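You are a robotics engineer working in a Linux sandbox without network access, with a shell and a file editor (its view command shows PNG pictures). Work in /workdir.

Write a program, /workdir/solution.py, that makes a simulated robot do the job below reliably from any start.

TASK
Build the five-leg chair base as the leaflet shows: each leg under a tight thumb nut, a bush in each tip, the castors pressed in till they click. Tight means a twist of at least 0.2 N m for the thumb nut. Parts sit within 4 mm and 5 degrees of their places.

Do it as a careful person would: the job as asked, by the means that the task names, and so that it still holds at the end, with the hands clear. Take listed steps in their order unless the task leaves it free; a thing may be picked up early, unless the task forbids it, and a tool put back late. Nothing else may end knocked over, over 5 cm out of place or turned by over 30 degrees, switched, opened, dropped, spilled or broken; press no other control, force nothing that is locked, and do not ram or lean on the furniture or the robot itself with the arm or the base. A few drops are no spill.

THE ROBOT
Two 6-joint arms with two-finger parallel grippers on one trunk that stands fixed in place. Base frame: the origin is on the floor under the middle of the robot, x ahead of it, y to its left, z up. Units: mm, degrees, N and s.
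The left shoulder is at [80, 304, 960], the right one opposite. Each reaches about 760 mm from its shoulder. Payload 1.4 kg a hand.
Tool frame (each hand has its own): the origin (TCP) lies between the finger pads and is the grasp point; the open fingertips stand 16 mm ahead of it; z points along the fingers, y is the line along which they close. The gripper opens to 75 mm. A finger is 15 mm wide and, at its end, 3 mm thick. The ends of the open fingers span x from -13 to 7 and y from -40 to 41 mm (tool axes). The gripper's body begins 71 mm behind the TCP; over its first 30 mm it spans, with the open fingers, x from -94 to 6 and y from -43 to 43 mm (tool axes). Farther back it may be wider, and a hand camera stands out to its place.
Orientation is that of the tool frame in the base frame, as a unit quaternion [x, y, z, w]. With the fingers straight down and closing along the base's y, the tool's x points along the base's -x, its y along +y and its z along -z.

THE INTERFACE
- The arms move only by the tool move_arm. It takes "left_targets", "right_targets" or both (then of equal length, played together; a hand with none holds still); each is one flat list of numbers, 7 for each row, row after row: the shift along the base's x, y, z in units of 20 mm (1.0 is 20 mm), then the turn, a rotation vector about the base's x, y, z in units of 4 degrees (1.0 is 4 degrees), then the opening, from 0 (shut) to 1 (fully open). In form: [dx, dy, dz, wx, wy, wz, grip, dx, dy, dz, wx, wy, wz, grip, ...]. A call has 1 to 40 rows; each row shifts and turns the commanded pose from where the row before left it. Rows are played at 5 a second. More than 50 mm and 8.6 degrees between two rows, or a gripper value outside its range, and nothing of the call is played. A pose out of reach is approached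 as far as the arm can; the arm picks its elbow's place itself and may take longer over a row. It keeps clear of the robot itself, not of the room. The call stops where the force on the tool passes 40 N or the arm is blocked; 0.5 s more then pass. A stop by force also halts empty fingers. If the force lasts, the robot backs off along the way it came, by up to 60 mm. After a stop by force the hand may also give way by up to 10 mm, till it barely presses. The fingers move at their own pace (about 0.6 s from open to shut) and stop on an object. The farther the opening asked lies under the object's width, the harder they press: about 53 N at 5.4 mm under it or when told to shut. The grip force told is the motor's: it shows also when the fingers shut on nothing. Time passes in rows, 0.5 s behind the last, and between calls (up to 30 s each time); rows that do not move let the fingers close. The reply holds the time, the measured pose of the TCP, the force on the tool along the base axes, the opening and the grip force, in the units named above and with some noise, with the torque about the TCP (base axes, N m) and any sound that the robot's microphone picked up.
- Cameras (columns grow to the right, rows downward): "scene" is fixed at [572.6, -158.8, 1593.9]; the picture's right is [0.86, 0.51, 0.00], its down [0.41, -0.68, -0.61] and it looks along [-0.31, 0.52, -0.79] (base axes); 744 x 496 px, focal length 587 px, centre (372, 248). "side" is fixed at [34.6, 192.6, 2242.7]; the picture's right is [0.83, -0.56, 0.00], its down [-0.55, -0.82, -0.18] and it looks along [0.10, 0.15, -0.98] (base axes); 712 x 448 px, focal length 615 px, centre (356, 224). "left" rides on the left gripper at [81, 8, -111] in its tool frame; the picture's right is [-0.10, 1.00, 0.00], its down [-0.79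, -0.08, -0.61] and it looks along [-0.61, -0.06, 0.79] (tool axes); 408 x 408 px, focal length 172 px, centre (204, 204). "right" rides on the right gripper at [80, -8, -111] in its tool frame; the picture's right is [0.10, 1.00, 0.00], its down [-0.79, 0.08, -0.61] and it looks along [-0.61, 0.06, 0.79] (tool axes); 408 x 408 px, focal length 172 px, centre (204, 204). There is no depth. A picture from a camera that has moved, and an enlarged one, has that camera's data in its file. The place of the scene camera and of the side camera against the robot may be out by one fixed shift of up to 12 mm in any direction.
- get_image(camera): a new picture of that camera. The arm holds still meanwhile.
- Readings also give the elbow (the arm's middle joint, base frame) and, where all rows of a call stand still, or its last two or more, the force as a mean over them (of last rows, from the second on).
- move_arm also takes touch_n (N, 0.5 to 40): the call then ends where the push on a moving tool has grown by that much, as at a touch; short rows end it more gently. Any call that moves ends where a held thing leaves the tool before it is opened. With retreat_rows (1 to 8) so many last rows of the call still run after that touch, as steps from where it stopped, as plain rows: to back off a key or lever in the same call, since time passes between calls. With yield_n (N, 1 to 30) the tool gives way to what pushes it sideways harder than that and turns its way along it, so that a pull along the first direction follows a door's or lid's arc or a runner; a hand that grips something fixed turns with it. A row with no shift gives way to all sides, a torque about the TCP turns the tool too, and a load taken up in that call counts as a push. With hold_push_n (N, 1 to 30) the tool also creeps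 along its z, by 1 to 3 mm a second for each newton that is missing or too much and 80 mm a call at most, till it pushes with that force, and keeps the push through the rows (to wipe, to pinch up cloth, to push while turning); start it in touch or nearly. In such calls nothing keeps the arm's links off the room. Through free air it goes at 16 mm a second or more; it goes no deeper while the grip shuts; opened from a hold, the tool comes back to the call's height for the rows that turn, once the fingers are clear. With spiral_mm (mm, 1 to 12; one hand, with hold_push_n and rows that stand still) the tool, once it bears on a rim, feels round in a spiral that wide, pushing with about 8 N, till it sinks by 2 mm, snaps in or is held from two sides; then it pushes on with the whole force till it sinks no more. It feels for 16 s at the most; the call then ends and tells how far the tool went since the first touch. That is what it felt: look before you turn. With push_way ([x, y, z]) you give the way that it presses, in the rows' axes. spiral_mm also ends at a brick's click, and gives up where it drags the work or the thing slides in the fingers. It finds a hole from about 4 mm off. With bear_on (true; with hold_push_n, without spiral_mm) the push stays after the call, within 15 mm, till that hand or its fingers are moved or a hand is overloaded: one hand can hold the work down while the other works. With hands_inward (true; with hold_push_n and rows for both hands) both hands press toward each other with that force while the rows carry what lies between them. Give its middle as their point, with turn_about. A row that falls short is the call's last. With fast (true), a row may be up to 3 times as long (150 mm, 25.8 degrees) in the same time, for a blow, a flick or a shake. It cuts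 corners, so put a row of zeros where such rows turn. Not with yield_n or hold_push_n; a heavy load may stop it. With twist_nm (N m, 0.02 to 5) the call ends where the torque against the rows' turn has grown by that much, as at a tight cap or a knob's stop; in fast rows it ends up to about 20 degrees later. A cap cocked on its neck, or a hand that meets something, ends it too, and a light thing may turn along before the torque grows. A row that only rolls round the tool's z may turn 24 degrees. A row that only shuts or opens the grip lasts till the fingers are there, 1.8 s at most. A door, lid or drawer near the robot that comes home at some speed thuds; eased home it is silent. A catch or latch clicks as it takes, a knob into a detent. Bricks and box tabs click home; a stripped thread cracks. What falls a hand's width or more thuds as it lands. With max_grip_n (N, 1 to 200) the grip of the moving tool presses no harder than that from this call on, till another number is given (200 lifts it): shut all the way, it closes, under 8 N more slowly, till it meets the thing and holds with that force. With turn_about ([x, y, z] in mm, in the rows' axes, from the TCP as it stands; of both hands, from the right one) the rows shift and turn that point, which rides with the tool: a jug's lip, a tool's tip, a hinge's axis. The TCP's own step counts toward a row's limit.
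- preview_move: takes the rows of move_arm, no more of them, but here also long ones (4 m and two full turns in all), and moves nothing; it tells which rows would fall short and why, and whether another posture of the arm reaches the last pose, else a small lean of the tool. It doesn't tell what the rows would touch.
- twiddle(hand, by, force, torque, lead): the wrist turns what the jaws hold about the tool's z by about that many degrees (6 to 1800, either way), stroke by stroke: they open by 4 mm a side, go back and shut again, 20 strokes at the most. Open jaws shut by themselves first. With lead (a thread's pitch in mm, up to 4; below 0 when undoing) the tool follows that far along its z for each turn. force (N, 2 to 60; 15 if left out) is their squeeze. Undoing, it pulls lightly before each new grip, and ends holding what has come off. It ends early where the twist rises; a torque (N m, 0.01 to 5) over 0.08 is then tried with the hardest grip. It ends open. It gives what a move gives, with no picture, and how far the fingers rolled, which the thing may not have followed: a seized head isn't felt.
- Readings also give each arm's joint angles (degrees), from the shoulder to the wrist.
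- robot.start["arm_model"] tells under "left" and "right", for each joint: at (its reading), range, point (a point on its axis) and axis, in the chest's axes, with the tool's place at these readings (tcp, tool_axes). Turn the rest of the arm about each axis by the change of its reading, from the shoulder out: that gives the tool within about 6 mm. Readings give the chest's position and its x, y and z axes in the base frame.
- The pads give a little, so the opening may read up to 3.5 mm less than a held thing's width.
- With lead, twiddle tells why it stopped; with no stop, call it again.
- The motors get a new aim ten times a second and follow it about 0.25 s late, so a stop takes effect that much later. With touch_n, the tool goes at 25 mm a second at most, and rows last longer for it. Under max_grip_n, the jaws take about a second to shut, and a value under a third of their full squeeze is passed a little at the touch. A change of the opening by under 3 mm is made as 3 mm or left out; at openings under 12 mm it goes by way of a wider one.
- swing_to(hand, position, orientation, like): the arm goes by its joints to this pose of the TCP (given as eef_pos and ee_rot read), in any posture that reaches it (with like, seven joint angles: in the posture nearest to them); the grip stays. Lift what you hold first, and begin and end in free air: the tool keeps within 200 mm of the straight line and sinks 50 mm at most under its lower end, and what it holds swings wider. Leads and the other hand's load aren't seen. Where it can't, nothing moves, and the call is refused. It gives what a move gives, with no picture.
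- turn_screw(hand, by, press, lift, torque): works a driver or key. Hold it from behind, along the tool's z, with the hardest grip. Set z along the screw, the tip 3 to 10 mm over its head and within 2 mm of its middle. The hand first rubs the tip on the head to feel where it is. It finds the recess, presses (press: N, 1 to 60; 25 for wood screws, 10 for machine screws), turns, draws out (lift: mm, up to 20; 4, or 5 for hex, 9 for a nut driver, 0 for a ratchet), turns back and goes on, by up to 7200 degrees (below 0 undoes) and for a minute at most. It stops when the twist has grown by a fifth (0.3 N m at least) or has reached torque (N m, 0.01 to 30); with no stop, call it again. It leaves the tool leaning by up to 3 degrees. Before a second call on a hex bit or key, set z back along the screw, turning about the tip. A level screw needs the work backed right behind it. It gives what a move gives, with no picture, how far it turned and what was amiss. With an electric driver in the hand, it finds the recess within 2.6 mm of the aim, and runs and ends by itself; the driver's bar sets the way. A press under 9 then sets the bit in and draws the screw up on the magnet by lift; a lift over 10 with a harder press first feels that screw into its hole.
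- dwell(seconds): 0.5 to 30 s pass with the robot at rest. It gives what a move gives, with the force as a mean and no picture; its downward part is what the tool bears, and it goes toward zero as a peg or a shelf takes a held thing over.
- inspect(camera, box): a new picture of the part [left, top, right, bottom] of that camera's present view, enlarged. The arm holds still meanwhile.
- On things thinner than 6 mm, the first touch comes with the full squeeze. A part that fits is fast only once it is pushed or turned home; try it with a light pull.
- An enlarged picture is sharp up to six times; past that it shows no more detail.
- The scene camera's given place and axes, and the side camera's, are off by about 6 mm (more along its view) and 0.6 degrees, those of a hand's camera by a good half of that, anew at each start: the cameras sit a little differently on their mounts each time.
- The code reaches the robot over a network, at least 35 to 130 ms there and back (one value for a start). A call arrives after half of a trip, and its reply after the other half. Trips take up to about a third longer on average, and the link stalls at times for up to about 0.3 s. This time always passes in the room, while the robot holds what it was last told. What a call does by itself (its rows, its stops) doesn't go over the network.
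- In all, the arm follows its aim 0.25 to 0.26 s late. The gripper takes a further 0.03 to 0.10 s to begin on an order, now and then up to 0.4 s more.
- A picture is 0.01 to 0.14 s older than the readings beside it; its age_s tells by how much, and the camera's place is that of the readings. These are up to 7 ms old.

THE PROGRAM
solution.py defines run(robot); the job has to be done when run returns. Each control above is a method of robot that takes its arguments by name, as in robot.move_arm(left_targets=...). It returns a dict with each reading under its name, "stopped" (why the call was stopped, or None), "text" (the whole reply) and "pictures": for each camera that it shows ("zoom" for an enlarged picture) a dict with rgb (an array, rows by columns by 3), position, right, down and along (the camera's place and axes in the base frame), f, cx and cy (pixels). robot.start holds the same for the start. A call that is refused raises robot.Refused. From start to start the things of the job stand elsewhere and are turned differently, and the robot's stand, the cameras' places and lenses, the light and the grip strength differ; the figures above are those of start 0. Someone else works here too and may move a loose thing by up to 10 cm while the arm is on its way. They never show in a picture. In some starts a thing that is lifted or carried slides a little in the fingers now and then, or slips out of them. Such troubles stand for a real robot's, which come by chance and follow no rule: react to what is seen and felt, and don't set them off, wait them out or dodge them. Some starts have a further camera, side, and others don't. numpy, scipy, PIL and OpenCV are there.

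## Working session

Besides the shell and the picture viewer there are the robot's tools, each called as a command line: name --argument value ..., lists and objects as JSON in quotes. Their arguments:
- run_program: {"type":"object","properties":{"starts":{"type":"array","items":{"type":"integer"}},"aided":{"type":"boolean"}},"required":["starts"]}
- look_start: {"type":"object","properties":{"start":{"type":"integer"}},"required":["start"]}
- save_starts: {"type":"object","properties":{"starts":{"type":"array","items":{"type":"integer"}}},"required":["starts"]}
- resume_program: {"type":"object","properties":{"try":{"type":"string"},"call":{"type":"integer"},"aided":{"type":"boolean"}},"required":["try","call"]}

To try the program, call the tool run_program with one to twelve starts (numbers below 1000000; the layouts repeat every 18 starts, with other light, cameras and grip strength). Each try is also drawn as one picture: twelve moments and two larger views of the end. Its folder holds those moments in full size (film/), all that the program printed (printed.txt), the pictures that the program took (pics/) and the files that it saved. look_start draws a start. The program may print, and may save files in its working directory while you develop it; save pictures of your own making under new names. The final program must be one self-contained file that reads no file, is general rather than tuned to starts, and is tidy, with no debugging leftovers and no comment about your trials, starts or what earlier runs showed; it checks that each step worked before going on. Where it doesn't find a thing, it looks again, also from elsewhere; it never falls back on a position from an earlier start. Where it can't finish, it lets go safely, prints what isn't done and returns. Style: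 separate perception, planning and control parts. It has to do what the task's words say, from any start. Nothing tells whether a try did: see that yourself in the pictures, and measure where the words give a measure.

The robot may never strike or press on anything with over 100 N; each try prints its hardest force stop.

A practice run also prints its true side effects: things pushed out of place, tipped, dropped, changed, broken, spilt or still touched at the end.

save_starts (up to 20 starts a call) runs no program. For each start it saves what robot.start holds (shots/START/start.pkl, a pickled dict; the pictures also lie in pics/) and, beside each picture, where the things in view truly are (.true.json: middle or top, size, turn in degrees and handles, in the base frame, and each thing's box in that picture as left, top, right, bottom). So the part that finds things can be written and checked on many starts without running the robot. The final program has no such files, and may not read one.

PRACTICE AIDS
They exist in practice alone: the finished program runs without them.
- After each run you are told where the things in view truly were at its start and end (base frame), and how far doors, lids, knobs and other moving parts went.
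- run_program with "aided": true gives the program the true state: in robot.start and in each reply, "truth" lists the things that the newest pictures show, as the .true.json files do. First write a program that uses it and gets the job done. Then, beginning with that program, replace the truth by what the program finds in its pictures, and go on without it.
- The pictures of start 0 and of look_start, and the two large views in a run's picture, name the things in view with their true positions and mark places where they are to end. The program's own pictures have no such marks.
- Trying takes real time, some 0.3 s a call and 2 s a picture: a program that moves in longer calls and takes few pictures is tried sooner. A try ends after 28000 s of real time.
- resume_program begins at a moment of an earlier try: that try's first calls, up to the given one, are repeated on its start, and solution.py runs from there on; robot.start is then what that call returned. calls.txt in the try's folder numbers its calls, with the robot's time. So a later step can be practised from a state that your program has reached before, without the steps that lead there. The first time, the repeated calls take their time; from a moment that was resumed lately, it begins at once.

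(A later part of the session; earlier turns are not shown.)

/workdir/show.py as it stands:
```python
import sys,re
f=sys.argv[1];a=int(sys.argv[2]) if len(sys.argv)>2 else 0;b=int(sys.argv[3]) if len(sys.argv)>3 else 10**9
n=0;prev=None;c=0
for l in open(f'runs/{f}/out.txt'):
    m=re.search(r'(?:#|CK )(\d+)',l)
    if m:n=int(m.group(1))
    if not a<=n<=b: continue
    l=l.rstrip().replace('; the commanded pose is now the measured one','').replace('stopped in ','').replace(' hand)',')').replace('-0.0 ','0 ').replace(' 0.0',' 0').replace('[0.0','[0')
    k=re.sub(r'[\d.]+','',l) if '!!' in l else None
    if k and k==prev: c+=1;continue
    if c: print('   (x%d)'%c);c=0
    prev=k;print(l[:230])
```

```bash
cd /workdir; python show.py 034_start37 | cut -c1-200 | grep -v "^CK"
```

```text
survey #108 8 missing [0, 0, 0, 0] weak ['castor [ 784 -344  769] t43 65/0.55']
  lower #113 [0.6 0.7 0.4 0 0.4 0.1]
hub [-48.0 42.0 0] [-44.4 40.2 0 0 0 2.1] 4,-1/499,800 15,-6/498,800 17,-8/496,800 16,-8/488,800 15,-7/479,800 15,-8/470,800 12,-8/462,800 14,-7/452,800 2,-0/454,800 3,0/454,800
MOVE Pick leg [550 559 762] t0 86/0.76 c9 l t30 J5+26 J6+63 el37 op43
  recheck #130 True 1.00 [0.7 0.4 0 0 0 -0.2]
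  lower #138 [5.2 1.6 -1.9 0.4 0.7 -0.1]
  grasp w24.6/24.8 [6.7 0 1.2 0 1.0 -0.0]
  held #142 0.43 [-0.2 0.8 -6.2 0.6 1.3 0.8]
PRINT #142 trouble: the leg does not show in the fingers
  held #147 0.43 [-0.2 0.8 -6.2 0.5 1.3 0.8]
  dest None [341.  49. 751.] t0 l t31 J5-2 J6+1 el118
  held #150 0.43 [-0.2 0.9 -7.0 0.5 1.4 0.6]
  lower #156 [-0.9 0.8 -0.7 0 0.2 0.1]
  recheck #161 True 0.99 [2.9 -3.8 0 0 0 -2.0]
survey #170 1 missing [0, 0, 0, 0] weak ['castor [ 784 -344  769] t43 65/0.55']
MOVE Pick leg [486 560 762] t0 156/0.94 c4 l t10 J5+7 J6+56 el47 op43
  recheck #173 True 0.99 [0.7 0.4 0 0 0 0.2]
  lower #176 [0.7 -1.2 -0.2 -0.2 -0.1 -0.1]
  grasp w24.4/24.8 [-1.3 0 0.6 0 -0.1 0]
  held #180 1.00 [1.2 -0.1 -2.0 -0.1 0.7 -0.1]
  dest 4 [352. 251. 777.] t0 l t11 J5+1 J6+13 el116
  held #183 1.00 [0 0 0.1 0 -0.1 -0.0]
  held #186 1.00 [0 0 0 0 0.1 0]
  held #191 1.00 [0 0 0 -0.1 0 0]
  peck #194 h25.9 [0.5 0.8 0.1 -0.1 0.2] Fz0
  sink #199 h3.3 [0.6 1.2 0.1 -0.1 0.3] Fz7
  occupant #204 leg 4 0.91 home [-0.5 0.1 0.3 0 0 0.1]
MOVE Pick leg [343  46 761] t0 86/0.99 c14 l t0 J5-2 J6-1 el70 op43
  recheck #207 True 0.97 [-0.3 0.2 0 0 0 0.1]
  lower #211 [0.7 -0.1 0.4 -0.5 0.3 0.5]
  grasp w24.4/24.8 [0.4 0 0.7 0 0.1 0]
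  held #215 1.00 [-0.7 -0.2 -1.1 0 0.5 -0.3]
  dest None [486. 505. 751.] t0 l t1 J5-2 J6-103 el85
  held #218 0.98 [0 -0.1 0.1 -0.1 -0.1 -0.0]
  lower #226 [0.6 1.2 1.9 -0.4 -0.1 0.5]
  recheck #231 True 0.92 [2.7 -3.6 0 0 0 -0.6]
MOVE Pick leg [489 502 763] t0 94/0.92 c1 l t10 J5+8 J6+71 el79 op43
  recheck #234 True 1.00 [-0.2 -1.4 0 0 0 -0.2]
  lower #242 [-0.9 -0.2 -3.6 -0.2 0.3 0.6]
  grasp w24.4/24.8 [-0.8 0 -3.9 0 -0.2 0]
  held #247 1.00 [-0.9 -0.7 1.3 0.3 -0.6 1.0]
  dest 1 [570. 189. 777.] t0 l t9 J5-4 J6-18 el63
  held #251 1.00 [0 0 0.1 -0.1 0 -0.0]
  held #255 0.99 [0.1 -0.1 -0.1 0.1 0.1 -0.0]
  held #265 0.99 [-0.1 0.1 0.1 0 0 -0.0]
  peck #267 h22.2 [-1.1 0.7 0 0.4 0.1] Fz-1
  sink #273 h2.7 [0.2 -0.4 -0.8 -0.2 -0.8] Fz8
  occupant #279 leg 1 0.90 home [0.3 0.2 0.9 0.2 0.2 -0.5]
MOVE Pick nut [535 -14 762] t0 92/0.88 c12 r t0 J5-1 J6+103 el48 op44
  recheck #283 True 0.82 [0.2 0.3 0 0 0 0]
  lower #292 [1.5 1.3 -4.2 -0.3 -0.1 0.2]
  grasp w25.5/26.2 [-0.9 0 -3.0 0 0.3 0]
  held #296 0.87 [0.8 -0.1 -0.6 0.1 0.2 -0.0]
  dest None [330. 133. 754.] t1 r t0 J5-1 J6-82 el64
  held #299 0.88 [0.2 0 -0.1 0 0.4 -0.0]
  lower #302 [-2.1 -0.3 -0.2 0 0.1 0]
  recheck #307 True 0.89 [2.0 -0.7 0 0 0 0]
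MOVE Pick nut [329 132 765] t0 92/0.89 c0 l t0 J5-1 J6+4 el110 op44
  recheck #312 True 0.85 [-2.3 1.7 0 0 0 0]
  lower #316 [0.9 1.2 0.1 -0.3 0.5 0.9]
  grasp w25.3/26.2 [0.3 0 0.4 0 -0.2 0]
  held #320 0.92 [-0.1 0.2 0.8 -0.5 2.2 0.9]
  dest 1 [520. 224. 799.] t0 l t2 J5+1 J6+95 el72
  held #323 0.96 [-0.1 -0.1 0.4 0.2 0.5 -0.0]
  held #326 0.92 [-0.4 -0.1 0.4 0.2 -0.4 -0.0]
  held #335 0.94 [-0.1 0 0.1 0.1 -0.3 -0.0]
  peck #336 h7.6 [-0.4 -0.3 0.4 0.3 0.2] Fz2
  strokes 09 06 0.10 07 07 09 07 0.11 0.11 08 08 0.19
  tighten 03/31 0.31/30 0.37/28 0.45/25 0.53/22
  occupant #394 nut 1 0.83 home [-0.4 -0.1 0.6 0 0 0]
MOVE Pick nut [ 704 -117  762] t0 79/0.86 c16 r t40 J5+20 J6+29 el35 op44
  recheck #398 True 0.69 [7.3 1.3 0 0 0 9.0]
  grasp w44.4/26.2 replan
MOVE Pick nut [ 711 -115  762] t0 79/0.69 c17 r t50 J5-35 J6-32 el45 op44
  recheck #401 True 0.80 [-6.3 -0.3 0 0 0 0]
  grasp w44.4/26.2 replan
MOVE Pick nut [ 705 -116  762] t0 79/0.80 c16 r t40 J5+14 J6+21 el43 op44
  recheck #404 True 0.80 [0 -1.1 0 0 0 0]
  lower #407 [-0.1 0.8 -0.6 0.1 0.1 0.3]
  grasp w25.7/26.2 [0.5 0 0.6 0 0 0]
  held #411 0.72 [-1.0 -0.1 -0.3 0.3 -0.8 0.3]
  dest None [365.  13. 751.] t0 r t39 J5+0 J6+3 el133
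  held #414 0.79 [0.1 0 -0.2 0 0.4 0]
  lower #418 [1.3 0 0.9 -0.3 -0.1 -0.2]
  recheck #423 True 0.88 [-1.1 -1.7 0 0 0 0]
MOVE Pick nut [366  11 763] t0 81/0.88 c0 l t0 J5-2 J6-26 el74 op44
  recheck #427 True 0.92 [0.6 0.7 0 0 0 0]
  lower #430 [0.6 -0.5 0.4 0.5 0.2 0.1]
  grasp w25.7/26.2 [0.2 0 0.5 0 -0.5 0]
  held #434 0.82 [-0.7 0.1 -0.1 -0.2 1.1 0.2]
  dest 4 [414. 252. 799.] t0 l t1 J5-1 J6+97 el111
  held #438 0.88 [0.2 0 -0.1 0 0.4 -0.0]
  held #441 0.88 [0 0 0.1 0 0.1 0]
  held #446 0.88 [0 0 0 0 0 -0.0]
  held #450 0.87 [0.1 0 0 0 0.2 0]
  peck #451 h7.4 [-0.5 -0.2 -0.4 0.2 0.3] Fz3
  strokes 08 09 08 0.10 06 09 08 08 09 0.10 08 0.24
  tighten -0.05/30 0.22/30 0.30/28 0.38/24 0.49/20 0.56/16
  occupant #510 nut 4 0.88 home [-0.2 -0.1 0.6 -0.2 0.1 0]
MOVE Pick bush [645 -60 770] t0 95/0.85 c6 r t30 J5+3 J6+8 el48 op42
  recheck #514 True 0.84 [0.6 0.4 0 0 0 0]
  lower #518 [2.5 0.3 -0.8 0.4 0.1 0.2]
  grasp w22.4/24.1 [2.6 0 -1.2 0 0.1 0]
  held #522 0.87 [-1.2 -0.2 -0.7 0.3 -0.4 0.1]
  dest 4 [283. 248. 783.] t0 r t30 J5+3 J6+9 el64
  held #525 0.97 [0.4 0 -0.5 0 0.2 0]
  held #528 0.97 [0.2 0 -0.2 -0.1 0.1 0]
  held #531 0.95 [0 0 0 0 0 -0.0]
  held #542 0.97 [-0.1 0 0.2 0 0 0]
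  peck #548 h15.7 [-2.2 0.5 0.2 0.6 0.2] Fz2
  held #551 0.98 [0 0 0 -0.1 0 0]
  held #562 0.97 [-0.1 0 0.1 0 -0.1 -0.0]
  held #567 0.95 [0 0 0.1 0 -0.1 -0.0]
  held #572 0.97 [0 0 0 0 0.1 -0.0]
  peck #574 h6.9 [-0.7 -0.7 -0.5 0.8 0] Fz-0
  sink #576 h3.6 [-1.1 -0.4 0.4 0.5 -0.0] Fz7
  occupant #581 bush 4 0.87 home [0.3 -0.3 0.2 0 0.2 0]
MOVE Pick bush [729 -24 754] t77 70/0.79 c41 r t51 J5+5 J6+4 el39 op42
  recheck #584 True 0.90 [0.2 2.0 -1.4 1.6 0.3 0.3]
  lower #589 [0.9 -1.2 -1.1 0.4 0.2 0.2]
  grasp w23.3/24.1 [4.1 0 -0.2 0 0.6 0]
  held #593 1.00 [-3.4 3.6 3.0 20.0 -0.7 -0.9]
  dest None [316.  24. 759.] t77 r t55 J5-22 J6+2 el146
  held #596 0.95 [-0.2 0 0.4 -0.2 -0.1 -0.2]
  lower #599 [0.6 -1.4 0 -0.3 0.2 -0.2]
  recheck #604 True 0.99 [-2.7 0.2 0 0 0 3.1]
MOVE Pick bush [326  37 763] t78 102/0.99 c14 l t38 J5-39 J6-97 el101 op42
  recheck #608 True 0.86 [0.1 1.8 0 0 0 -1.3]
  lower #613 [0.7 -1.5 1.6 0.3 -0.2 0.2]
  grasp w23.1/24.1 [1.2 0 1.0 0 -0.3 0]
  held #617 0.94 [-0.5 0 0.7 0.2 1.1 0.2]
  dest 1 [626. 147. 783.] t0 l t39 J5+35 J6-112 el55
  held #620 0.93 [0.1 0 0 0.1 0.2 0]
  held #623 0.92 [0 0 0.1 0 0 0]
  held #629 0.90 [0 0 0 0.1 -0.1 0]
  peck #631 h15.1 [0 0.4 -0.1 0 -0.1] Fz5
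  held #634 0.96 [-0.1 0 0 0 -0.1 0]
  held #642 0.95 [0.1 0 -0.1 0 0 0]
  peck #645 h15.8 [1.7 1.5 0.3 0.1 -0.2] Fz2
  held #648 0.96 [-0.1 0 0.1 0 0 0]
  held #655 0.91 [0.1 0 -0.1 0 0 0]
  peck #661 h7.0 [-0.2 -2.1 -0.3 0.4 -0.3] Fz2
  sink #663 h2.6 [0.1 -1.6 0.3 0.1 -0.2] Fz7
  occupant #668 bush 1 0.94 home [1.1 -1.5 0.5 1.5 1.0 0]
MOVE Pick castor [ 584 -166  806] t1 141/0.83 c20 r t29 J5+6 J6+15 el89 op67
  recheck #672 True 0.97 [-1.5 0.2 1.2 0.3 1.7 -0.3]
  lower #682 [0.9 -2.6 -0.4 0.1 0.4 -0.3]
  grasp w48.6/48.6 [0.5 0 -1.4 0 -0.3 0]
  held #686 0.94 [-1.1 0.8 1.5 -0.5 -2.6 1.3]
  dest None [527.   8. 768.] t47 r t20 J5+19 J6-103 el70
  held #689 0.94 [0 0 0.1 0 -0.1 0]
  lower #696 [0.2 -0.2 1.1 0.6 -0.5 0]
  recheck #701 True 0.95 [1.0 0.1 0.3 -0.5 0.7 0.1]
MOVE Pick castor [499  25 778] t47 179/0.95 c8 l t47 J5+2 J6+5 el107 op67
  recheck #705 True 0.98 [-1.3 1.2 0 -0.1 -0.3 0.2]
  lower #711 [1.1 0.2 1.1 -0.1 0.7 -0.7]
  grasp w48.4/48.6 [1.8 0 0.3 0 -0.4 -0.0]
  held #715 0.93 [-0.7 0.5 0 -0.8 -0.6 0.2]
  dest 4 [283. 249. 805.] t0 l t1 J5-2 J6+17 el130
  held #719 0.94 [0.2 0.1 0.3 0 0.5 -0.0]
  held #723 0.95 [0 0 0.1 0 0.2 0.1]
  held #733 0.94 [0 0 0 0 0 -0.0]
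  held #739 0.95 [-0.1 0 0 0 -0.1 -0.0]
  peck #743 h14.2 [0.1 0.1 -0.3 -0.3 0.1] Fz-0
  sink #746 h1.5 [-1.5 -0.1 -0.2 0.3 -0.0] Fz8
  press [-10.4 1.4 -6.2] 6/844.4 9/844.3 13/842.9 16/842.5 18/842.3 20/841.9 25/841.4 29/840.3 28/841.1 35/837.9
PRINT #756 trouble: the castor does not click
  held #761 0.95 [-0.6 -0.2 -0.2 0.2 -1.1 0.1]
  dest None [563. -16. 768.] t47 l t46 J5+1 J6+5 el91
  held #764 0.94 [-1.1 0.1 -0.3 0 -1.6 -0.1]
  lower #773 [0.6 0.7 0.6 0.9 -0.8 -1.8]
  recheck #778 True 0.96 [0.5 -1.1 0.4 -1.0 0.6 -0.3]
  occupant #781 castor 4 0.21 home [0.1 0.3 1.1 1.0 0.4 -0.4]
  occupant #784 castor 4 0.16 NOT [0.4 0.3 19.5 0.7 -0.8 -66.3]
  occupant #787 bush 4 0.76 home [0.3 -0.2 0.6 0.2 0.2 -0.0]
survey #796 1 missing [0, 0, 0, 0] weak ['castor [ 784 -344  769] t43 65/0.55']
MOVE Pick castor [535   1 778] t48 179/0.96 c8 l t48 J5-0 J6+3 el93 op67
  recheck #799 True 0.96 [0.1 0 0.1 -0.1 0 -0.2]
  lower #802 [-0.6 0.3 -1.0 0.4 0.4 -0.2]
  grasp w48.4/48.6 [-1.0 0 0 0 -0.5 -0.0]
  held #806 0.97 [-0.8 0.2 0.1 -0.1 0 -0.1]
  dest 4 [283. 249. 805.] t0 l t1 J5-2 J6+18 el131
  held #810 0.93 [-0.2 0 0 0 -0.2 0]
  held #814 0.94 [-0.1 0 0.1 0 0 -0.0]
  held #822 0.94 [0 0 0 0 0 0]
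  peck #824 h12.4 [1.0 0.2 0.2 -0.3 -0.4] Fz-1
  sink #827 h1.5 [-0.3 0.3 0.3 0.3 -0.4] Fz5
  press [-10.0 0.7 -5.7] 5/844.1 9/843.9 14/843.1 17/842.4 17/842.0 23/841.2 22/841.1 27/840.2 28/841.0 32/838.3
PRINT #837 trouble: the castor does not click
  held #842 0.93 [-0.7 0.1 -0.2 -0.2 -1.2 0.1]
  dest None [563. -16. 768.] t47 l t45 J5+1 J6+5 el92
  !! move_arm #843 None ['heard: thud, thud, thud, thud']
  held #845 0.96 [-1.3 -0.1 -0.3 0.3 -2.0 -0.2]
  lower #849 [0.6 0.3 0.6 -0.4 -0.2 0.2]
  recheck #854 True 0.96 [0 -1.4 0.2 0.3 0.1 -0.2]
  occupant #857 castor 4 0.21 NOT [0 0.4 8.3 0.4 0.1 0.8]
  occupant #860 castor 4 0.10 NOT [0.1 -0.2 17.8 -0.4 0.1 2.3]
  occupant #863 bush 4 0.28 home [-0.5 0.3 0.4 -0.3 -0.5 0]
  occupant #866 bush 4 0.24 home [-0.5 -0.1 -0.9 0.8 -0.6 -0.0]
survey #875 1 missing [0, 0, 1, 0] weak ['castor [ 784 -344  769] t43 65/0.55']
survey #884 1 missing [0, -1, 0, 0] weak ['castor [ 784 -344  769] t43 65/0.55']
MOVE Pick bush [443 332 788] t82 46/0.73 c13 l t53 J5-53 J6-89 el125 op42
  recheck #887 False 0.73 [-6.0 14.0 0 0 0 -3.2]
PRINT #887 trouble: the bush is not where it was
survey #899 1 missing [0, -1, 1, 0] weak ['castor [ 784 -344  769] t43 65/0.55']
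survey #908 1 missing [0, 0, 0, 0] weak ['castor [ 784 -344  769] t43 65/0.55', 'bush [496 296 803] t80 34/0.61']
MOVE Pick bush [496 296 803] t80 34/0.61 c21 l t18 J5-19 J6-46 el64 op42
  recheck #911 False 0.61 [5.9 -6.1 0 0 0 -6.7]
PRINT #911 trouble: the bush is not where it was
survey #923 1 missing [0, 0, 1, 0] weak ['castor [ 784 -344  769] t43 65/0.55']
survey #932 1 missing [0, 0, 0, 0] weak ['castor [ 784 -344  769] t43 65/0.55', 'bush [642 151 770] t0 32/0.52']
MOVE Pick bush [642 151 770] t0 32/0.52 c16 l t32 J5+3 J6+13 el54 op42
  recheck #935 False 0.52 [0 0 0 0 0 0]
PRINT #935 trouble: the bush is not where it was
survey #947 1 missing [0, 0, 1, 0] weak ['castor [ 784 -344  769] t43 65/0.55']
survey #956 1 missing [0, 0, 0, 0] weak ['castor [ 784 -344  769] t43 65/0.55', 'bush [545 287 778] t77 29/0.66']
MOVE Pick bush [545 287 778] t77 29/0.66 c50 l t22 J5+21 J6-12 el26 op42
  recheck #959 True 0.54 [-2.6 3.5 0 0 0 2.8]
  lower #968 [2.5 -1.1 -0.5 -0.4 -2.1 -0.0]
PRINT #969 trouble: the fingers missed the bush
survey #981 1 missing [0, 0, 1, 0] weak ['castor [ 784 -344  769] t43 65/0.55']
survey #990 1 missing [0, 0, 0, 0] weak ['castor [ 784 -344  769] t43 65/0.55', 'bush [412 237 801] t77 25/0.54']
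PRINT #990 capped
PRINT #991 not done: 3 of the 5 places lack their leg
PRINT #991 not done: 3 of the 5 places lack their nut
PRINT #991 not done: 4 of the 5 places lack their bush
PRINT #991 not done: 5 of the 5 places lack their castor
END t1755 cpu259
```

```bash
cd /workdir; python show.py 034_start39 | cut -c1-220 | grep -v "^CK" | grep -v "held #.* 0.[789]"; python show.py 034_start42 | cut -c1-220 | grep -v "^CK" | grep -v "held #.* 0.[789]"
```

```text
survey #108 8 missing [0, 0, 0, 0] weak []
  lower #113 [0.4 1.8 0.2 0.3 0.3 0.4]
hub [-42.0 18.0 0] [-38.0 16.4 0 0 0 -0.9] 1,0/498,803 14,-7/498,804 15,-9/493,804 15,-8/489,804 17,-9/486,804 16,-8/482,804 16,-8/478,804 15,-8/473,804 16,-9/470,804 15,-9/466,804 15,-9/462,804 14,-8/459,804 1,-0/460,80
MOVE Pick leg [541 538 757] t0 103/0.88 c9 l t30 J5+26 J6+61 el48 op43
  recheck #134 True 1.00 [0.4 0.3 0 0 0 -0.4]
  lower #139 [1.4 0.2 0 0.2 0 0]
  grasp w24.6/24.8 [-3.1 0 -3.9 0 -0.1 0]
  held #144 1.00 [0.4 -0.5 -2.2 0.2 -0.1 -0.8]
  dest None [333. 400. 746.] t0 l t30 J5+28 J6+101 el128
  held #148 1.00 [0 0.1 -0.1 -0.1 0 0.1]
  lower #151 [2.1 -0.3 1.1 0.1 -0.3 0.1]
  recheck #156 True 1.00 [0.6 -1.7 0 0 0 -0.3]
MOVE Pick leg [336 398 758] t0 103/1.00 c2 l t10 J5-11 J6-88 el130 op43
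  recheck #159 True 0.99 [-0.5 1.4 0 0 0 -0.1]
  lower #162 [-0.6 -1.0 0.2 0.3 0.2 -0.1]
  grasp w24.4/24.8 [0.6 0 0.2 0 -0.4 0]
  dest 2 [563. 138. 772.] t0 l t10 J5-5 J6-21 el65
  peck #192 h25.8 [-1.2 -0.2 0.3 1.0 -0.0] Fz-1
  sink #199 h0.9 [-0.4 -0.9 -0.3 -0.1 1.3] Fz7
  occupant #205 leg 2 0.92 home [0 -0.2 0.9 0.1 0.1 1.1]
MOVE Pick leg [605 538 757] t0 131/0.85 c46 l t50 J5+47 J6+70 el26 op43
  recheck #208 True 0.89 [0.7 0.9 0 0 0 0]
  lower #213 [8.4 2.1 -1.4 -0.2 -1.9 0.1]
  grasp w24.6/24.8 [0.3 0 -3.3 0 0 -0.0]
  dest None [333. 400. 746.] t0 l t50 J5-49 J6-112 el123
  lower #231 [1.2 0.9 0.5 1.5 -0.8 -0.1]
  recheck #236 True 0.96 [1.8 -0.3 0.3 -1.4 0.3 1.2]
MOVE Pick leg [336 401 757] t0 134/0.96 c3 l t0 J5-1 J6-65 el123 op43
  recheck #239 True 0.98 [0.1 -0.3 0 0 0 0.1]
  lower #242 [-1.1 0.4 -0.9 -0.4 0.4 0.4]
  grasp w24.4/24.8 [-0.8 0 -0.5 0 0.2 -0.0]
  dest 0 [350. 214. 772.] t0 l t1 J5-2 J6+12 el105
  held #266 1.00 [0 -0.1 0.1 0.1 -0.1 -0.0]
  peck #270 h25.6 [-0.1 1.0 -0.2 0 0.2] Fz0
  sink #275 h1.4 [1.0 1.1 -0.4 -0.1 0.3] Fz3
  occupant #281 leg 0 0.87 home [0.5 0 0.1 0 0.2 0]
MOVE Pick nut [570 -34 757] t0 89/0.88 c14 r t30 J5-3 J6-2 el63 op44
  recheck #285 True 0.92 [0 0.3 0 0 0 0]
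  lower #288 [-0.9 1.6 1.1 -0.1 0 0.1]
  grasp w25.7/26.2 [0.6 0 0.9 0 -0.1 0]
  dest None [320.   4. 746.] t0 r t30 J5+1 J6+5 el123
  !! move_arm #293 row 7 (right): the held thing left the tool []
PRINT #294 trouble: the nut slipped out of the fingers
survey #307 1 missing [0, 0, 0, 0] weak []
MOVE Pick nut [406 -36 757] t0 85/0.85 c0 l t0 J5-2 J6+99 el74 op44
  recheck #310 True 0.88 [0.1 0.3 0 0 0 0]
  lower #312 [0.5 2.0 0.4 0 -0.1 0.3]
  grasp w25.1/26.2 [2.9 0 1.0 0 0.1 0]
  dest 2 [515. 175. 794.] t0 l t1 J5-1 J6+92 el72
  peck #332 h6.5 [-0.8 0.7 0.9 0.7 -0.1] Fz1
  strokes 0.10 05 09 08 0.11 0.12 09 0.12 06 09 09 0.14 0.26
  tighten 01/27 0.31/26 0.48/24 0.58/22
  occupant #393 nut 2 0.84 home [-0.5 -0.1 0.9 -0.1 0.1 0]
MOVE Pick nut [347 -58 757] t0 87/0.86 c0 l t0 J5-2 J6+62 el72 op44
  recheck #396 True 0.86 [0.5 0.1 0 0 0 0]
  lower #401 [-0.1 0.1 0.3 -0.6 0.5 0.1]
  grasp w25.7/26.2 [-0.1 0 1.0 0 -0.6 0]
  dest 0 [411. 211. 794.] t0 l t0 J5-1 J6+80 el107
  peck #413 h7.7 [-0.7 -0.5 -0.4 1.0 -0.1] Fz3
  strokes 09 09 06 0.10 0.10 09 05 09 08 09 0.10 0.23
  tighten 04/26 0.33/26 0.35/24 0.49/21 0.59/18
  occupant #471 nut 0 0.89 home [0.3 0.1 -0.2 0.1 0 -0.0]
MOVE Pick bush [ 403 -116  765] t0 97/0.86 c0 l t0 J5-2 J6+106 el43 op42
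  recheck #474 True 0.85 [0.4 0 0 0 0 0]
  lower #483 [-1.2 2.4 -0.5 0.4 1.2 0.4]
  grasp w22.0/24.1 [1.7 0 -0.1 0 -0.3 0]
  dest 0 [281. 214. 778.] t0 l t2 J5+0 J6-33 el134
  peck #504 h5.3 [-0.2 -0.2 -0.5 0.4 0.3] Fz6
  sink #505 h4.7 [-0.3 -0.4 -0.4 0.4 0.3] Fz14
  occupant #510 bush 0 0.84 home [0.2 -0.1 0.1 0.3 0 -0.0]
MOVE Pick bush [ 468 -101  765] t0 96/0.86 c6 l t30 J5-10 J6-15 el69 op42
  recheck #513 True 0.89 [0.3 -0.2 0 0 0 0]
  lower #522 [-1.3 2.3 -2.5 0.5 1.1 0.1]
  grasp w22.4/24.1 [-3.7 0 -0.3 0 -0.9 0]
  dest 2 [620.  99. 778.] t0 l t29 J5-3 J6-1 el53
  peck #545 h17.0 [-0.9 -2.4 0.2 0.2 -0.3] Fz4
  peck #561 h6.9 [-1.5 0.3 0.3 -0.1 0.1] Fz1
  sink #563 h5.8 [-1.7 0.1 0.3 -0.1 0.2] Fz7
  occupant #568 bush 2 0.85 home [0 -0.1 0.6 0.1 -0.1 0]
MOVE Pick castor [ 700 -188  773] t36 125/0.85 c33 r t46 J5+30 J6+36 el29 op67
  recheck #572 True 0.97 [1.2 4.0 0.1 -0.2 0.1 5.5]
  lower #578 [0.4 1.8 -0.5 0.6 -0.4 0.2]
  grasp w48.4/48.6 [0.7 0 0.2 0 0.2 0]
  dest None [421. -16. 763.] t47 r t57 J5+9 J6+7 el143
  lower #587 [0.3 -0.7 1.0 0.1 0.1 -0.1]
  recheck #592 True 0.95 [-1.5 -0.7 0.2 0.1 -0.3 -0.4]
MOVE Pick castor [391 -34 773] t48 186/0.95 c9 l t38 J5+36 J6+82 el83 op67
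  recheck #596 True 0.94 [0 0.6 0.3 0.3 -0.4 0.3]
  lower #605 [-2.1 5.1 1.1 -3.4 -2.5 -0.7]
  grasp w49.3/48.6 [1.3 0 0.4 0 0.5 0]
  dest 0 [281. 212. 800.] t0 l t10 J5-7 J6+16 el124
  peck #627 h12.1 [1.6 0.3 0 -0.4 -0.1] Fz2
  sink #630 h1.9 [0.3 1.2 0.2 0.3 -0.0] Fz6
  press [-6.1 4.2 -7.8] 7/844.6 11/844.2 15/842.8 17/842.3 20/841.5 20/841.3 26/839.8 25/839.9 30/838.8 33/838.8 39/836.0
PRINT #641 trouble: the castor does not click
  dest None [344. -56. 763.] t47 l t34 J5-1 J6+8 el123
  lower #659 [-1.0 0.9 1.0 0 -0.3 0]
  recheck #664 True 0.96 [3.4 0.7 0.2 0 0.4 0.3]
  occupant #667 castor 0 0.20 NOT [-0.3 0.1 17.9 0.3 -0.6 -5.0]
  occupant #670 castor 0 0.20 NOT [0.3 0 3.8 0 -0.1 -71.4]
  occupant #673 bush 0 0.78 home [-0.5 0.2 0.4 0 -0.4 0]
survey #682 1 missing [0, 0, 0, 0] weak []
MOVE Pick castor [322 -31 773] t47 186/0.96 c8 l t47 J5+5 J6+7 el137 op67
  recheck #685 True 0.92 [0 0.1 0.2 -0.2 -0.2 0]
  lower #689 [-0.6 -0.5 -0.1 0 0.3 -0.2]
  grasp w48.4/48.6 [0 0 0.3 0 -0.2 -0.0]
  dest 0 [281. 214. 800.] t0 l t1 J5-2 J6+17 el131
  peck #710 h13.7 [1.3 -0.4 0 -0.4 -0.0] Fz-0
  sink #713 h1.8 [-0.6 -0.4 0.2 0.5 -0.1] Fz5
  press [-8.9 3.3 -6.1] 7/844.0 10/843.7 15/843.0 17/841.8 19/841.4 22/840.5 24/839.9 26/839.4 28/839.4 30/837.0
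PRINT #723 trouble: the castor does not click
  occupant #730 castor 0 0.84 NOT [0.2 0 3.0 -0.2 0.2 0.8]
  occupant #733 castor 0 0.79 NOT [0.1 1.2 3.3 0.1 0.6 0.6]
survey #742 1 missing [0, 0, 0, 0] weak []
MOVE Pick castor [264 215 834] t1 118/0.79 c9 l t9 J5+2 J6+20 el140 op67
  lower #751 [1.2 -0.3 2.5 -0.1 -0.3 0.3]
  grasp w48.4/48.6 [1.7 0 2.1 0 0.2 0]
  sink #753 h2.6 [0 2.0 0 0.3 0.4] Fz10
  press [-9.1 3.9 -3.5] 11/846.7 17/844.8 16/844.8 20/844.6 22/842.8 22/840.5
PRINT #759 trouble: the castor does not click
  occupant #766 castor 0 0.81 NOT [0.2 0.4 2.9 -0.3 0.3 0.2]
  occupant #769 castor 0 0.78 NOT [0.1 1.7 3.3 0 0.6 0]
survey #778 1 missing [0, 0, 0, 0] weak []
MOVE Pick castor [264 215 834] t1 115/0.78 c14 l t21 J5-6 J6+13 el112 op67
  lower #784 [0.1 0.1 0.4 0.6 -0.2 -0.1]
  grasp w48.4/48.6 [-0.3 0 -0.5 0 0 -0.0]
  sink #786 h2.3 [-0.1 2.8 0.4 0.4 0] Fz6
  !! move_arm #797 row 3 (left): the force on the tool passed its limit at 40 N (the readings are from after the stop) []
  press [-3.5 1.8 1.7] 4/842.4 11/841.2 15/840.7 16/839.2 20/838.3 19/838.2 23/837.5 26/837.0 30/836.5 35/835.8 6/840.4 2/842.7
PRINT #798 trouble: the castor does not click
  dest None [344.  -8. 763.] t47 l t25 J5+0 J6+3 el123
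  lower #814 [-0.8 -1.4 1.1 0 -0.2 -0.3]
  recheck #819 True 0.94 [1.8 1.4 0.1 0.5 0.7 0.3]
  occupant #822 castor 0 0.17 NOT [-0.1 0.3 20.2 0.1 -0.3 -6.2]
  occupant #825 castor 0 0.20 NOT [-0.1 0 -0.4 0 0 -72.2]
  occupant #828 bush 0 0.82 home [0.3 -0.2 0.6 0.3 0.3 -0.0]
survey #837 1 missing [0, 0, 0, 0] weak []
MOVE Pick castor [321  16 773] t47 156/0.94 c8 l t47 J5+1 J6+3 el145 op67
  recheck #840 True 0.95 [-0.4 0.4 0.4 -0.5 -0.5 0.2]
  lower #844 [0.5 -0.6 -0.5 0.3 0.4 -0.1]
  grasp w48.4/48.6 [0.2 0 -0.9 0 -0.4 -0.0]
  dest 0 [281. 214. 800.] t0 l t1 J5-2 J6+17 el130
  peck #871 h13.4 [0.5 0 -0.1 -0.1 0] Fz-1
  sink #874 h1.8 [-1.3 0.7 0 0.4 0] Fz5
  press [-8.0 2.8 -4.2] 8/842.7 10/842.3 14/841.8 16/840.4 18/839.9 20/839.6 22/839.4 24/838.8 26/837.6
PRINT #883 trouble: the castor does not click
  dest None [416. -68. 763.] t47 l t46 J5-1 J6+2 el121
  lower #894 [-0.7 0.2 0.6 0.2 0.1 0.1]
  recheck #899 True 0.98 [0.1 0 0.4 -0.5 -0.3 -0.1]
  occupant #902 castor 0 0.21 NOT [0.2 -0.2 12.4 1.0 0 -179.4]
  occupant #905 castor 0 0.21 NOT [-0.2 0 6.9 -0.5 -0.4 -71.1]
  occupant #908 bush 0 0.79 home [0.3 -0.5 0.5 0.5 0.3 -0.0]
survey #917 1 missing [0, 0, 0, 0] weak []
MOVE Pick castor [391 -44 772] t48 178/0.98 c7 l t48 J5-1 J6+2 el123 op67
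  recheck #920 True 0.95 [0.1 -0.4 0.3 -0.1 -0.3 0]
  lower #923 [-0.4 0.8 0.1 0.1 0.2 0.1]
  grasp w48.4/48.6 [0 0 0.9 0 -0.1 -0.0]
  dest 0 [281. 214. 800.] t0 l t0 J5-2 J6+17 el131
  peck #951 h12.3 [-3.2 -0.1 -0.1 0.6 0.1] Fz2
  sink #954 h1.8 [-1.2 0.4 -0.2 -0.4 0.2] Fz7
  press [-7.9 2.6 -3.7] 10/843.1 9/843.2 13/842.8 16/841.3 19/840.8 23/840.3 25/839.5 26/838.6
PRINT #962 trouble: the castor does not click
  occupant #969 castor 0 0.81 NOT [-0.6 -0.6 3.1 -0.2 -0.9 -0.1]
  occupant #972 castor 0 0.76 NOT [-0.5 0.8 3.5 0.2 -0.8 -0.2]
survey #981 1 missing [0, 0, 0, 0] weak []
PRINT #981 capped
PRINT #982 not done: 3 of the 5 places lack their leg
PRINT #982 not done: 3 of the 5 places lack their nut
PRINT #982 not done: 3 of the 5 places lack their bush
PRINT #982 not done: 5 of the 5 places lack their castor
END t1605 cpu136
survey #108 8 missing [0, 0, 0, 0] weak []
  lower #113 [-0.3 -0.3 0.6 0.1 0.4 -0.1]
hub [-36.0 6.0 0] [-36.3 4.1 0 0 0 0.4] 2,-1/498,802 13,-6/496,803 17,-9/494,803 13,-10/484,803 16,-9/472,803 15,-9/459,803 2,-3/461,803 4,-2/461,803
MOVE Pick leg [550 598 760] t0 105/0.96 c15 l t30 J5+24 J6+56 el35 op43
  recheck #128 True 0.96 [0.3 0.5 0 0 0 -0.1]
  lower #131 [-1.3 2.8 -0.2 -0.2 0 0.4]
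  grasp w24.4/24.8 [2.6 0 -1.7 0 -0.1 0]
  dest 3 [363. 256. 775.] t0 l t28 J5+4 J6+8 el142
  peck #172 h34.2 [1.1 0.4 -0.3 -0.3 0.1] Fz8
  peck #195 h26.6 [-0.8 1.0 -0.2 -0.2 0.2] Fz2
  sink #200 h0.2 [-0.7 0.7 -0.1 -0.1 0] Fz7
  occupant #206 leg 3 0.88 home [-0.4 0.3 2.0 -0.1 -0.8 -0.1]
MOVE Pick leg [615 598 760] t0 135/0.98 c19 l t41 J5+26 J6+49 el35 op43
  recheck #209 True 0.91 [0.7 1.2 0 0 0 0.1]
  lower #213 [2.8 -0.7 1.0 0 -0.1 -0.3]
  grasp w24.1/24.8 [6.0 0 3.2 0 0.7 -0.0]
  held #218 1.00 [-4.3 0.1 -1.9 0 0.6 -0.1]
  dest None [332. 434. 749.] t0 l t41 J5+39 J6+104 el125
  lower #230 [0.2 3.9 0.6 0.1 -0.1 -0.1]
  recheck #235 True 1.00 [0.7 -0.1 0 0 0 -0.4]
MOVE Pick leg [332 438 761] t0 135/1.00 c1 l t10 J5-12 J6-96 el128 op43
  recheck #238 True 0.97 [0 -0.2 0 0 0 -0.0]
  lower #245 [1.0 1.5 0.7 0.3 0.1 -0.2]
  grasp w24.4/24.8 [-0.4 0 0.8 0 -0.3 0]
  dest 0 [579. 190. 775.] t0 l t9 J5-6 J6-25 el65
  held #254 1.00 [0.1 0 0.2 0 0.2 0]
  held #258 1.00 [0 0 -0.1 0 0 0]
  peck #267 h23.5 [-1.0 0.4 -0.1 0.2 -0.1] Fz1
  sink #274 h0 [-0.9 -0.9 -0.5 -0.1 -1.3] Fz6
  occupant #280 leg 0 0.94 home [-0.2 0.2 0.6 0.2 0.2 -1.2]
MOVE Pick nut [689 -54 760] t0 83/0.89 c21 r t50 J5+30 J6+32 el32 op44
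  recheck #284 True 0.77 [0.9 -0.4 0 0 0 0]
  lower #296 [1.6 3.9 -2.1 0.7 -1.7 0.1]
  grasp w25.5/26.2 [-2.0 0 -2.0 0 1.4 0]
  held #300 0.63 [1.2 0.3 -0.8 0.1 2.2 -0.1]
  dest None [362. 148. 757.] t47 r t15 J5-2 J6+59 el61
  !! move_arm #301 row 6 (right): the held thing left the tool []
PRINT #302 trouble: the nut slipped out of the fingers
survey #315 1 missing [0, 0, 0, 0] weak []
MOVE Pick nut [480   7 760] t0 81/0.83 c0 l t0 J5-2 J6+90 el58 op44
  recheck #318 True 0.99 [0.1 0.1 0 0 0 0]
  lower #327 [4.6 -2.2 0.9 -0.8 -1.0 -0.0]
  grasp w25.5/26.2 [0.5 0 0.3 0 -0.2 -0.0]
  dest 0 [530. 225. 797.] t0 l t2 J5-1 J6+89 el75
  peck #349 h8.1 [0.1 0.5 0.6 0.9 -0.6] Fz2
  strokes 0.15 0.11 09 0.12 0.11 0.10 0.10 09 0.13 0.10 06 0.28
  tighten 01/27 0.30/26 0.40/24 0.51/21
  occupant #406 nut 0 0.91 home [-0.1 -0.1 0.1 -0.1 0.2 -0.0]
MOVE Pick nut [670 -50 760] t0 85/0.85 c17 r t50 J5+31 J6+34 el46 op44
  recheck #410 True 0.79 [0.4 -0.5 0 0 0 0]
  lower #416 [0 0.8 -0.8 -0.2 -0.2 0.3]
  grasp w25.2/26.2 [0.4 0 0.3 0 0.3 -0.0]
  dest None [382.  38. 749.] t0 r t55 J5+2 J6+4 el134
  lower #428 [0.3 0 -0.7 0.2 0 0.2]
  recheck #433 True 0.78 [-0.3 2.4 0 0 0 0]
MOVE Pick nut [382  40 759] t0 85/0.78 c0 l t0 J5-2 J6+94 el99 op44
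  recheck #437 True 0.90 [-0.9 -0.8 0 0 0 0]
  lower #446 [-3.1 2.0 1.0 -1.0 -1.2 0]
  grasp w25.9/26.2 [0.1 0 0.6 0 -0.3 0]
  dest 3 [425. 257. 797.] t0 l t2 J5-2 J6+90 el112
  peck #465 h8.5 [-0.6 -1.6 -0.8 1.2 -0.3] Fz4
  strokes 08 0.10 09 08 07 09 06 09 0.11 0.13 09 0.13 0.18 0.18 0.11 0.19
  tighten -0.05/27 0.30/26 0.43/25 0.47/22 0.36/18 0.40/12 0.61/7
  occupant #541 nut 3 0.91 home [0.1 -0.1 0 0.1 0.1 -0.0]
MOVE Pick bush [571 -57 768] t0 94/0.83 c8 l t30 J5-8 J6-10 el39 op42
  recheck #544 True 0.92 [-0.1 0 0 0 0 0]
  lower #551 [-4.0 -0.2 -1.9 -0.6 1.0 -0.4]
  grasp w22.2/24.1 [-3.7 0 -0.6 0 -0.3 -0.0]
  dest 0 [634. 148. 781.] t0 l t29 J5+0 J6+8 el58
  peck #567 h7.4 [-1.0 0.6 0 0.5 0.1] Fz-0
  sink #569 h6.3 [-1.2 -0.2 -0.1 -0.1 0.1] Fz7
  occupant #574 bush 0 0.87 home [-0.1 -0.2 0.4 0.1 -0.2 0]
MOVE Pick bush [529 -69 768] t0 92/0.82 c10 l t30 J5-21 J6-36 el47 op42
  recheck #577 True 0.92 [-0.6 0 0 0 0 0]
  lower #582 [-0.8 0 0.3 0.3 0.2 0.4]
  grasp w22.6/24.1 [0.2 0 1.1 0 -0.3 -0.0]
  dest 3 [294. 257. 781.] t0 l t29 J5+27 J6+100 el140
  peck #615 h15.3 [14.0 1.5 0.1 -3.5 -0.1] Fz5
  peck #646 h15.3 [2.9 4.6 0.3 -0.1 -0.2] Fz9
  peck #662 h9.4 [0.6 -0.9 0.1 -0.5 -0.2] Fz2
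  sink #664 h2.3 [0.9 -0.9 -0.1 -0.1 0.1] Fz10
  occupant #669 bush 3 0.92 home [-0.1 0.2 0.4 0 0.2 0]
MOVE Pick castor [ 514 -127  804] t115 114/0.71 c50 r t45 J5+16 J6+20 el116 op67
  recheck #673 True 0.72 [-0.7 -1.7 -0.1 0.1 0.8 -1.1]
  lower #675 [0.7 0.8 1.1 -0.2 -0.1 0]
  grasp w48.5/48.6 [1.7 0 0.6 0 0.1 0]
  dest None [365. 199. 757.] t88 r t18 J5-6 J6-14 el44
  !! move_arm #683 row 40 (right): the force on the tool passed its limit at 49 N (the readings are from after the stop) []
PRINT #684 trouble: the right arm was row 40 (right): the force on the tool passed its limit at 49 N (the readings are from after the stop)
  dest None [317. 104. 767.] t47 r t58 J5-1 J6+2 el123
  lower #696 [0.9 0.4 0.8 -0.3 0.6 0.1]
  recheck #701 True 0.95 [-2.0 0.5 -0.2 0.4 -0.8 0]
survey #710 1 missing [0, 0, 0, 0] weak []
MOVE Pick castor [332 135 776] t47 170/0.87 c11 l t27 J5-30 J6-96 el124 op67
  recheck #713 True 0.96 [0.2 1.1 0.4 0.1 -0.1 -0.0]
  lower #716 [-1.6 -0.1 -0.5 0.4 0.2 0.1]
  grasp w48.5/48.6 [0.6 0 -0.7 0 -0.4 -0.0]
  dest 3 [293. 257. 803.] t0 l t21 J5-5 J6+7 el114
  peck #734 h15.5 [-10.9 -0.3 0.1 3.1 0.1] Fz1
  peck #761 h14.9 [-5.8 -1.1 0.1 2.4 0.3] Fz2
PRINT #772 trouble: the castor has slid in the fingers
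  dest None [388.  33. 767.] t47 l t14 J5-0 J6+10 el107
  lower #789 [-6.6 -4.9 0.2 -0.4 0.4 2.4]
  recheck #794 True 0.83 [0 2.0 -0.2 0.6 0 0.9]
  occupant #797 castor 3 0.24 NOT [0.2 -0.5 8.1 -0.2 0.3 11.3]
  occupant #800 castor 3 0.15 NOT [0 -0.1 20.1 -0.6 0.4 -34.9]
  occupant #803 bush 3 0.83 home [0.3 -0.1 0.2 0.2 0.3 -0.0]
survey #812 1 missing [0, 0, 0, 0] weak []
MOVE Pick castor [351  46 775] t47 170/0.83 c8 l t47 J5+13 J6+14 el144 op67
  recheck #815 True 0.85 [-0.5 -0.5 0.1 -0.6 -0.8 -0.5]
  lower #819 [1.8 0.7 1.1 0.1 -0.1 0.7]
  grasp w48.5/48.6 [1.2 0 -0.4 0 0 -0.0]
  dest 3 [294. 257. 803.] t0 l t2 J5-2 J6+9 el130
  peck #853 h13.8 [1.3 -0.5 0.1 -0.4 -0.2] Fz-1
  sink #856 h-2.6 [2.4 -1.0 0.1 0 -0.2] Fz4
  press [-10.1 1.0 -10.0] -2/840.2 1/838.4 1/837.5 3/836.4 3/832.7
PRINT #861 trouble: the castor does not click
  dest None [544.  46. 767.] t47 l t49 J5-4 J6-3 el115
  lower #875 [-1.1 -0.1 0.2 -0.1 0.6 -0.4]
  recheck #880 True 0.96 [20.7 -14.4 0.9 0.8 0.6 -0.2]
  occupant #883 castor 3 0.24 NOT [0.1 0.1 6.7 -0.4 0.4 12.3]
  occupant #886 castor 3 0.22 NOT [0.2 -0.2 21.3 0 0.9 -88.4]
  occupant #889 bush 3 0.83 home [-0.5 0.1 -0.1 0.3 -0.5 0]
survey #898 1 missing [0, 0, 0, 0] weak []
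MOVE Pick castor [534  48 777] t46 178/0.96 c8 l t46 J5-4 J6-2 el105 op67
  recheck #901 True 0.93 [0.5 -0.3 0.8 -0.6 -1.2 0]
  lower #904 [0.5 1.1 -0.7 0 0.2 0.1]
  grasp w48.5/48.6 [-0.4 0 -0.1 0 -0.2 -0.0]
  dest 3 [294. 257. 803.] t0 l t1 J5-2 J6+9 el131
  peck #935 h14.8 [-10.5 1.1 -0.1 2.1 0.1] Fz4
  peck #954 h15.8 [-2.6 0.7 0.1 1.0 -0.0] Fz2
  peck #984 h10.5 [-2.9 0.6 0 0.3 0] Fz2
  sink #986 h-1.6 [-4.8 0.8 -0.1 0.3 0] Fz2
  press [-8.0 1.8 -5.9] 1/840.2 3/840.0 4/836.7 3/836.6
PRINT #990 trouble: the castor does not click
  dest None [544.  46. 767.] t47 l t48 J5-4 J6-3 el115
PRINT #1010 trouble: the hand met something on its way down
  dest None [381. 194. 767.] t47 l t67 J5+64 J6+103 el126
  lower #1020 [-0.8 -0.2 -0.2 -0.1 0.1 -0.2]
  recheck #1025 True 0.92 [23.3 24.4 1.7 0.2 0 0.1]
  occupant #1028 castor 3 0.23 NOT [0.2 0 9.4 -0.2 0.3 11.8]
  occupant #1031 castor 3 0.17 NOT [-0.2 0.2 13.4 0.1 -0.4 -141.5]
  occupant #1034 bush 3 0.81 home [-0.5 0.1 -0.1 0.3 -0.4 0]
survey #1043 1 missing [0, 0, 0, 0] weak []
MOVE Pick castor [381 195 776] t47 159/0.89 c9 l t37 J5+33 J6+70 el130 op67
  recheck #1046 True 0.94 [-0.5 -0.2 0.5 0.5 -0.3 0.2]
  lower #1050 [0.8 0.4 1.0 -0.2 0.1 0.1]
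  grasp w48.5/48.6 [0.8 0 0 0 -0.2 -0.0]
  dest 3 [294. 257. 803.] t0 l t11 J5-4 J6+8 el122
  peck #1072 h12.0 [1.3 0.6 0.2 -0.2 0] Fz-2
  sink #1075 h1.6 [0.8 1.5 0.4 0.1 0.1] Fz6
  !! move_arm #1081 None ['heard: snap']
  press [1.4 1.7 -1.6] 5/843.8 10/843.1 13/842.8 16/841.8 19/841.1 20/841.1
  occupant #1086 castor 3 0.90 home [-0.1 0.5 2.1 0.1 -0.4 0.1]
MOVE Pick castor [738 -79 769] t45 124/0.79 c58 r t53 J5-18 J6-29 el46 op68
  recheck #1090 True 0.74 [1.5 -1.8 0.6 -0.1 -1.5 2.8]
  lower #1093 [0.9 0.1 -0.8 -0.2 0 -0.2]
  grasp w49.6/50.0 [-1.6 0 0.3 0 -3.3 -0.0]
  dest None [506. -18. 767.] t47 r t58 J5+55 J6+58 el60
  lower #1103 [1.2 -1.0 0.7 0.5 0.5 -0.1]
  recheck #1108 True 0.82 [1.9 1.7 0.5 0 0.4 -1.2]
MOVE Pick castor [518  15 776] t47 124/0.82 c9 l t17 J5-20 J6+96 el49 op67
  recheck #1112 True 0.94 [0.9 -0.9 0.8 -0.1 -0.9 -0.4]
  lower #1118 [-0.7 -0.9 -0.2 0.2 0.1 -0.2]
  grasp w48.5/48.6 [-1.5 0 0.1 0 0.1 0]
  dest 0 [634. 148. 803.] t0 l t30 J5-13 J6-20 el46
  peck #1156 h17.5 [0.7 -4.0 -0.4 -0.2 -0.4] Fz2
PRINT #1183 trouble: the castor has slid in the fingers
  dest None [299. 437. 767.] t47 l t6 J5-0 J6-13 el110
  lower #1199 [1.0 -0.7 1.3 1.0 -0.1 -0.5]
  recheck #1204 True 0.97 [-5.7 -1.9 -6.2 1.7 -11.2 -0.2]
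  occupant #1207 castor 0 0.19 NOT [0.2 -0.6 0.9 0.3 -0.6 -109.4]
  occupant #1210 castor 0 0.12 NOT [0.2 -0.3 6.3 0.4 -0.7 108.1]
  occupant #1213 bush 0 0.84 home [-0.1 -0.1 0.2 0.1 -0.1 -0.0]
survey #1222 1 missing [0, 0, 0, 0] weak []
PRINT #1222 capped
PRINT #1223 not done: 3 of the 5 places lack their leg
PRINT #1223 not done: 3 of the 5 places lack their nut
PRINT #1223 not done: 3 of the 5 places lack their bush
PRINT #1223 not done: 4 of the 5 places lack their castor
END t1938 cpu177
```

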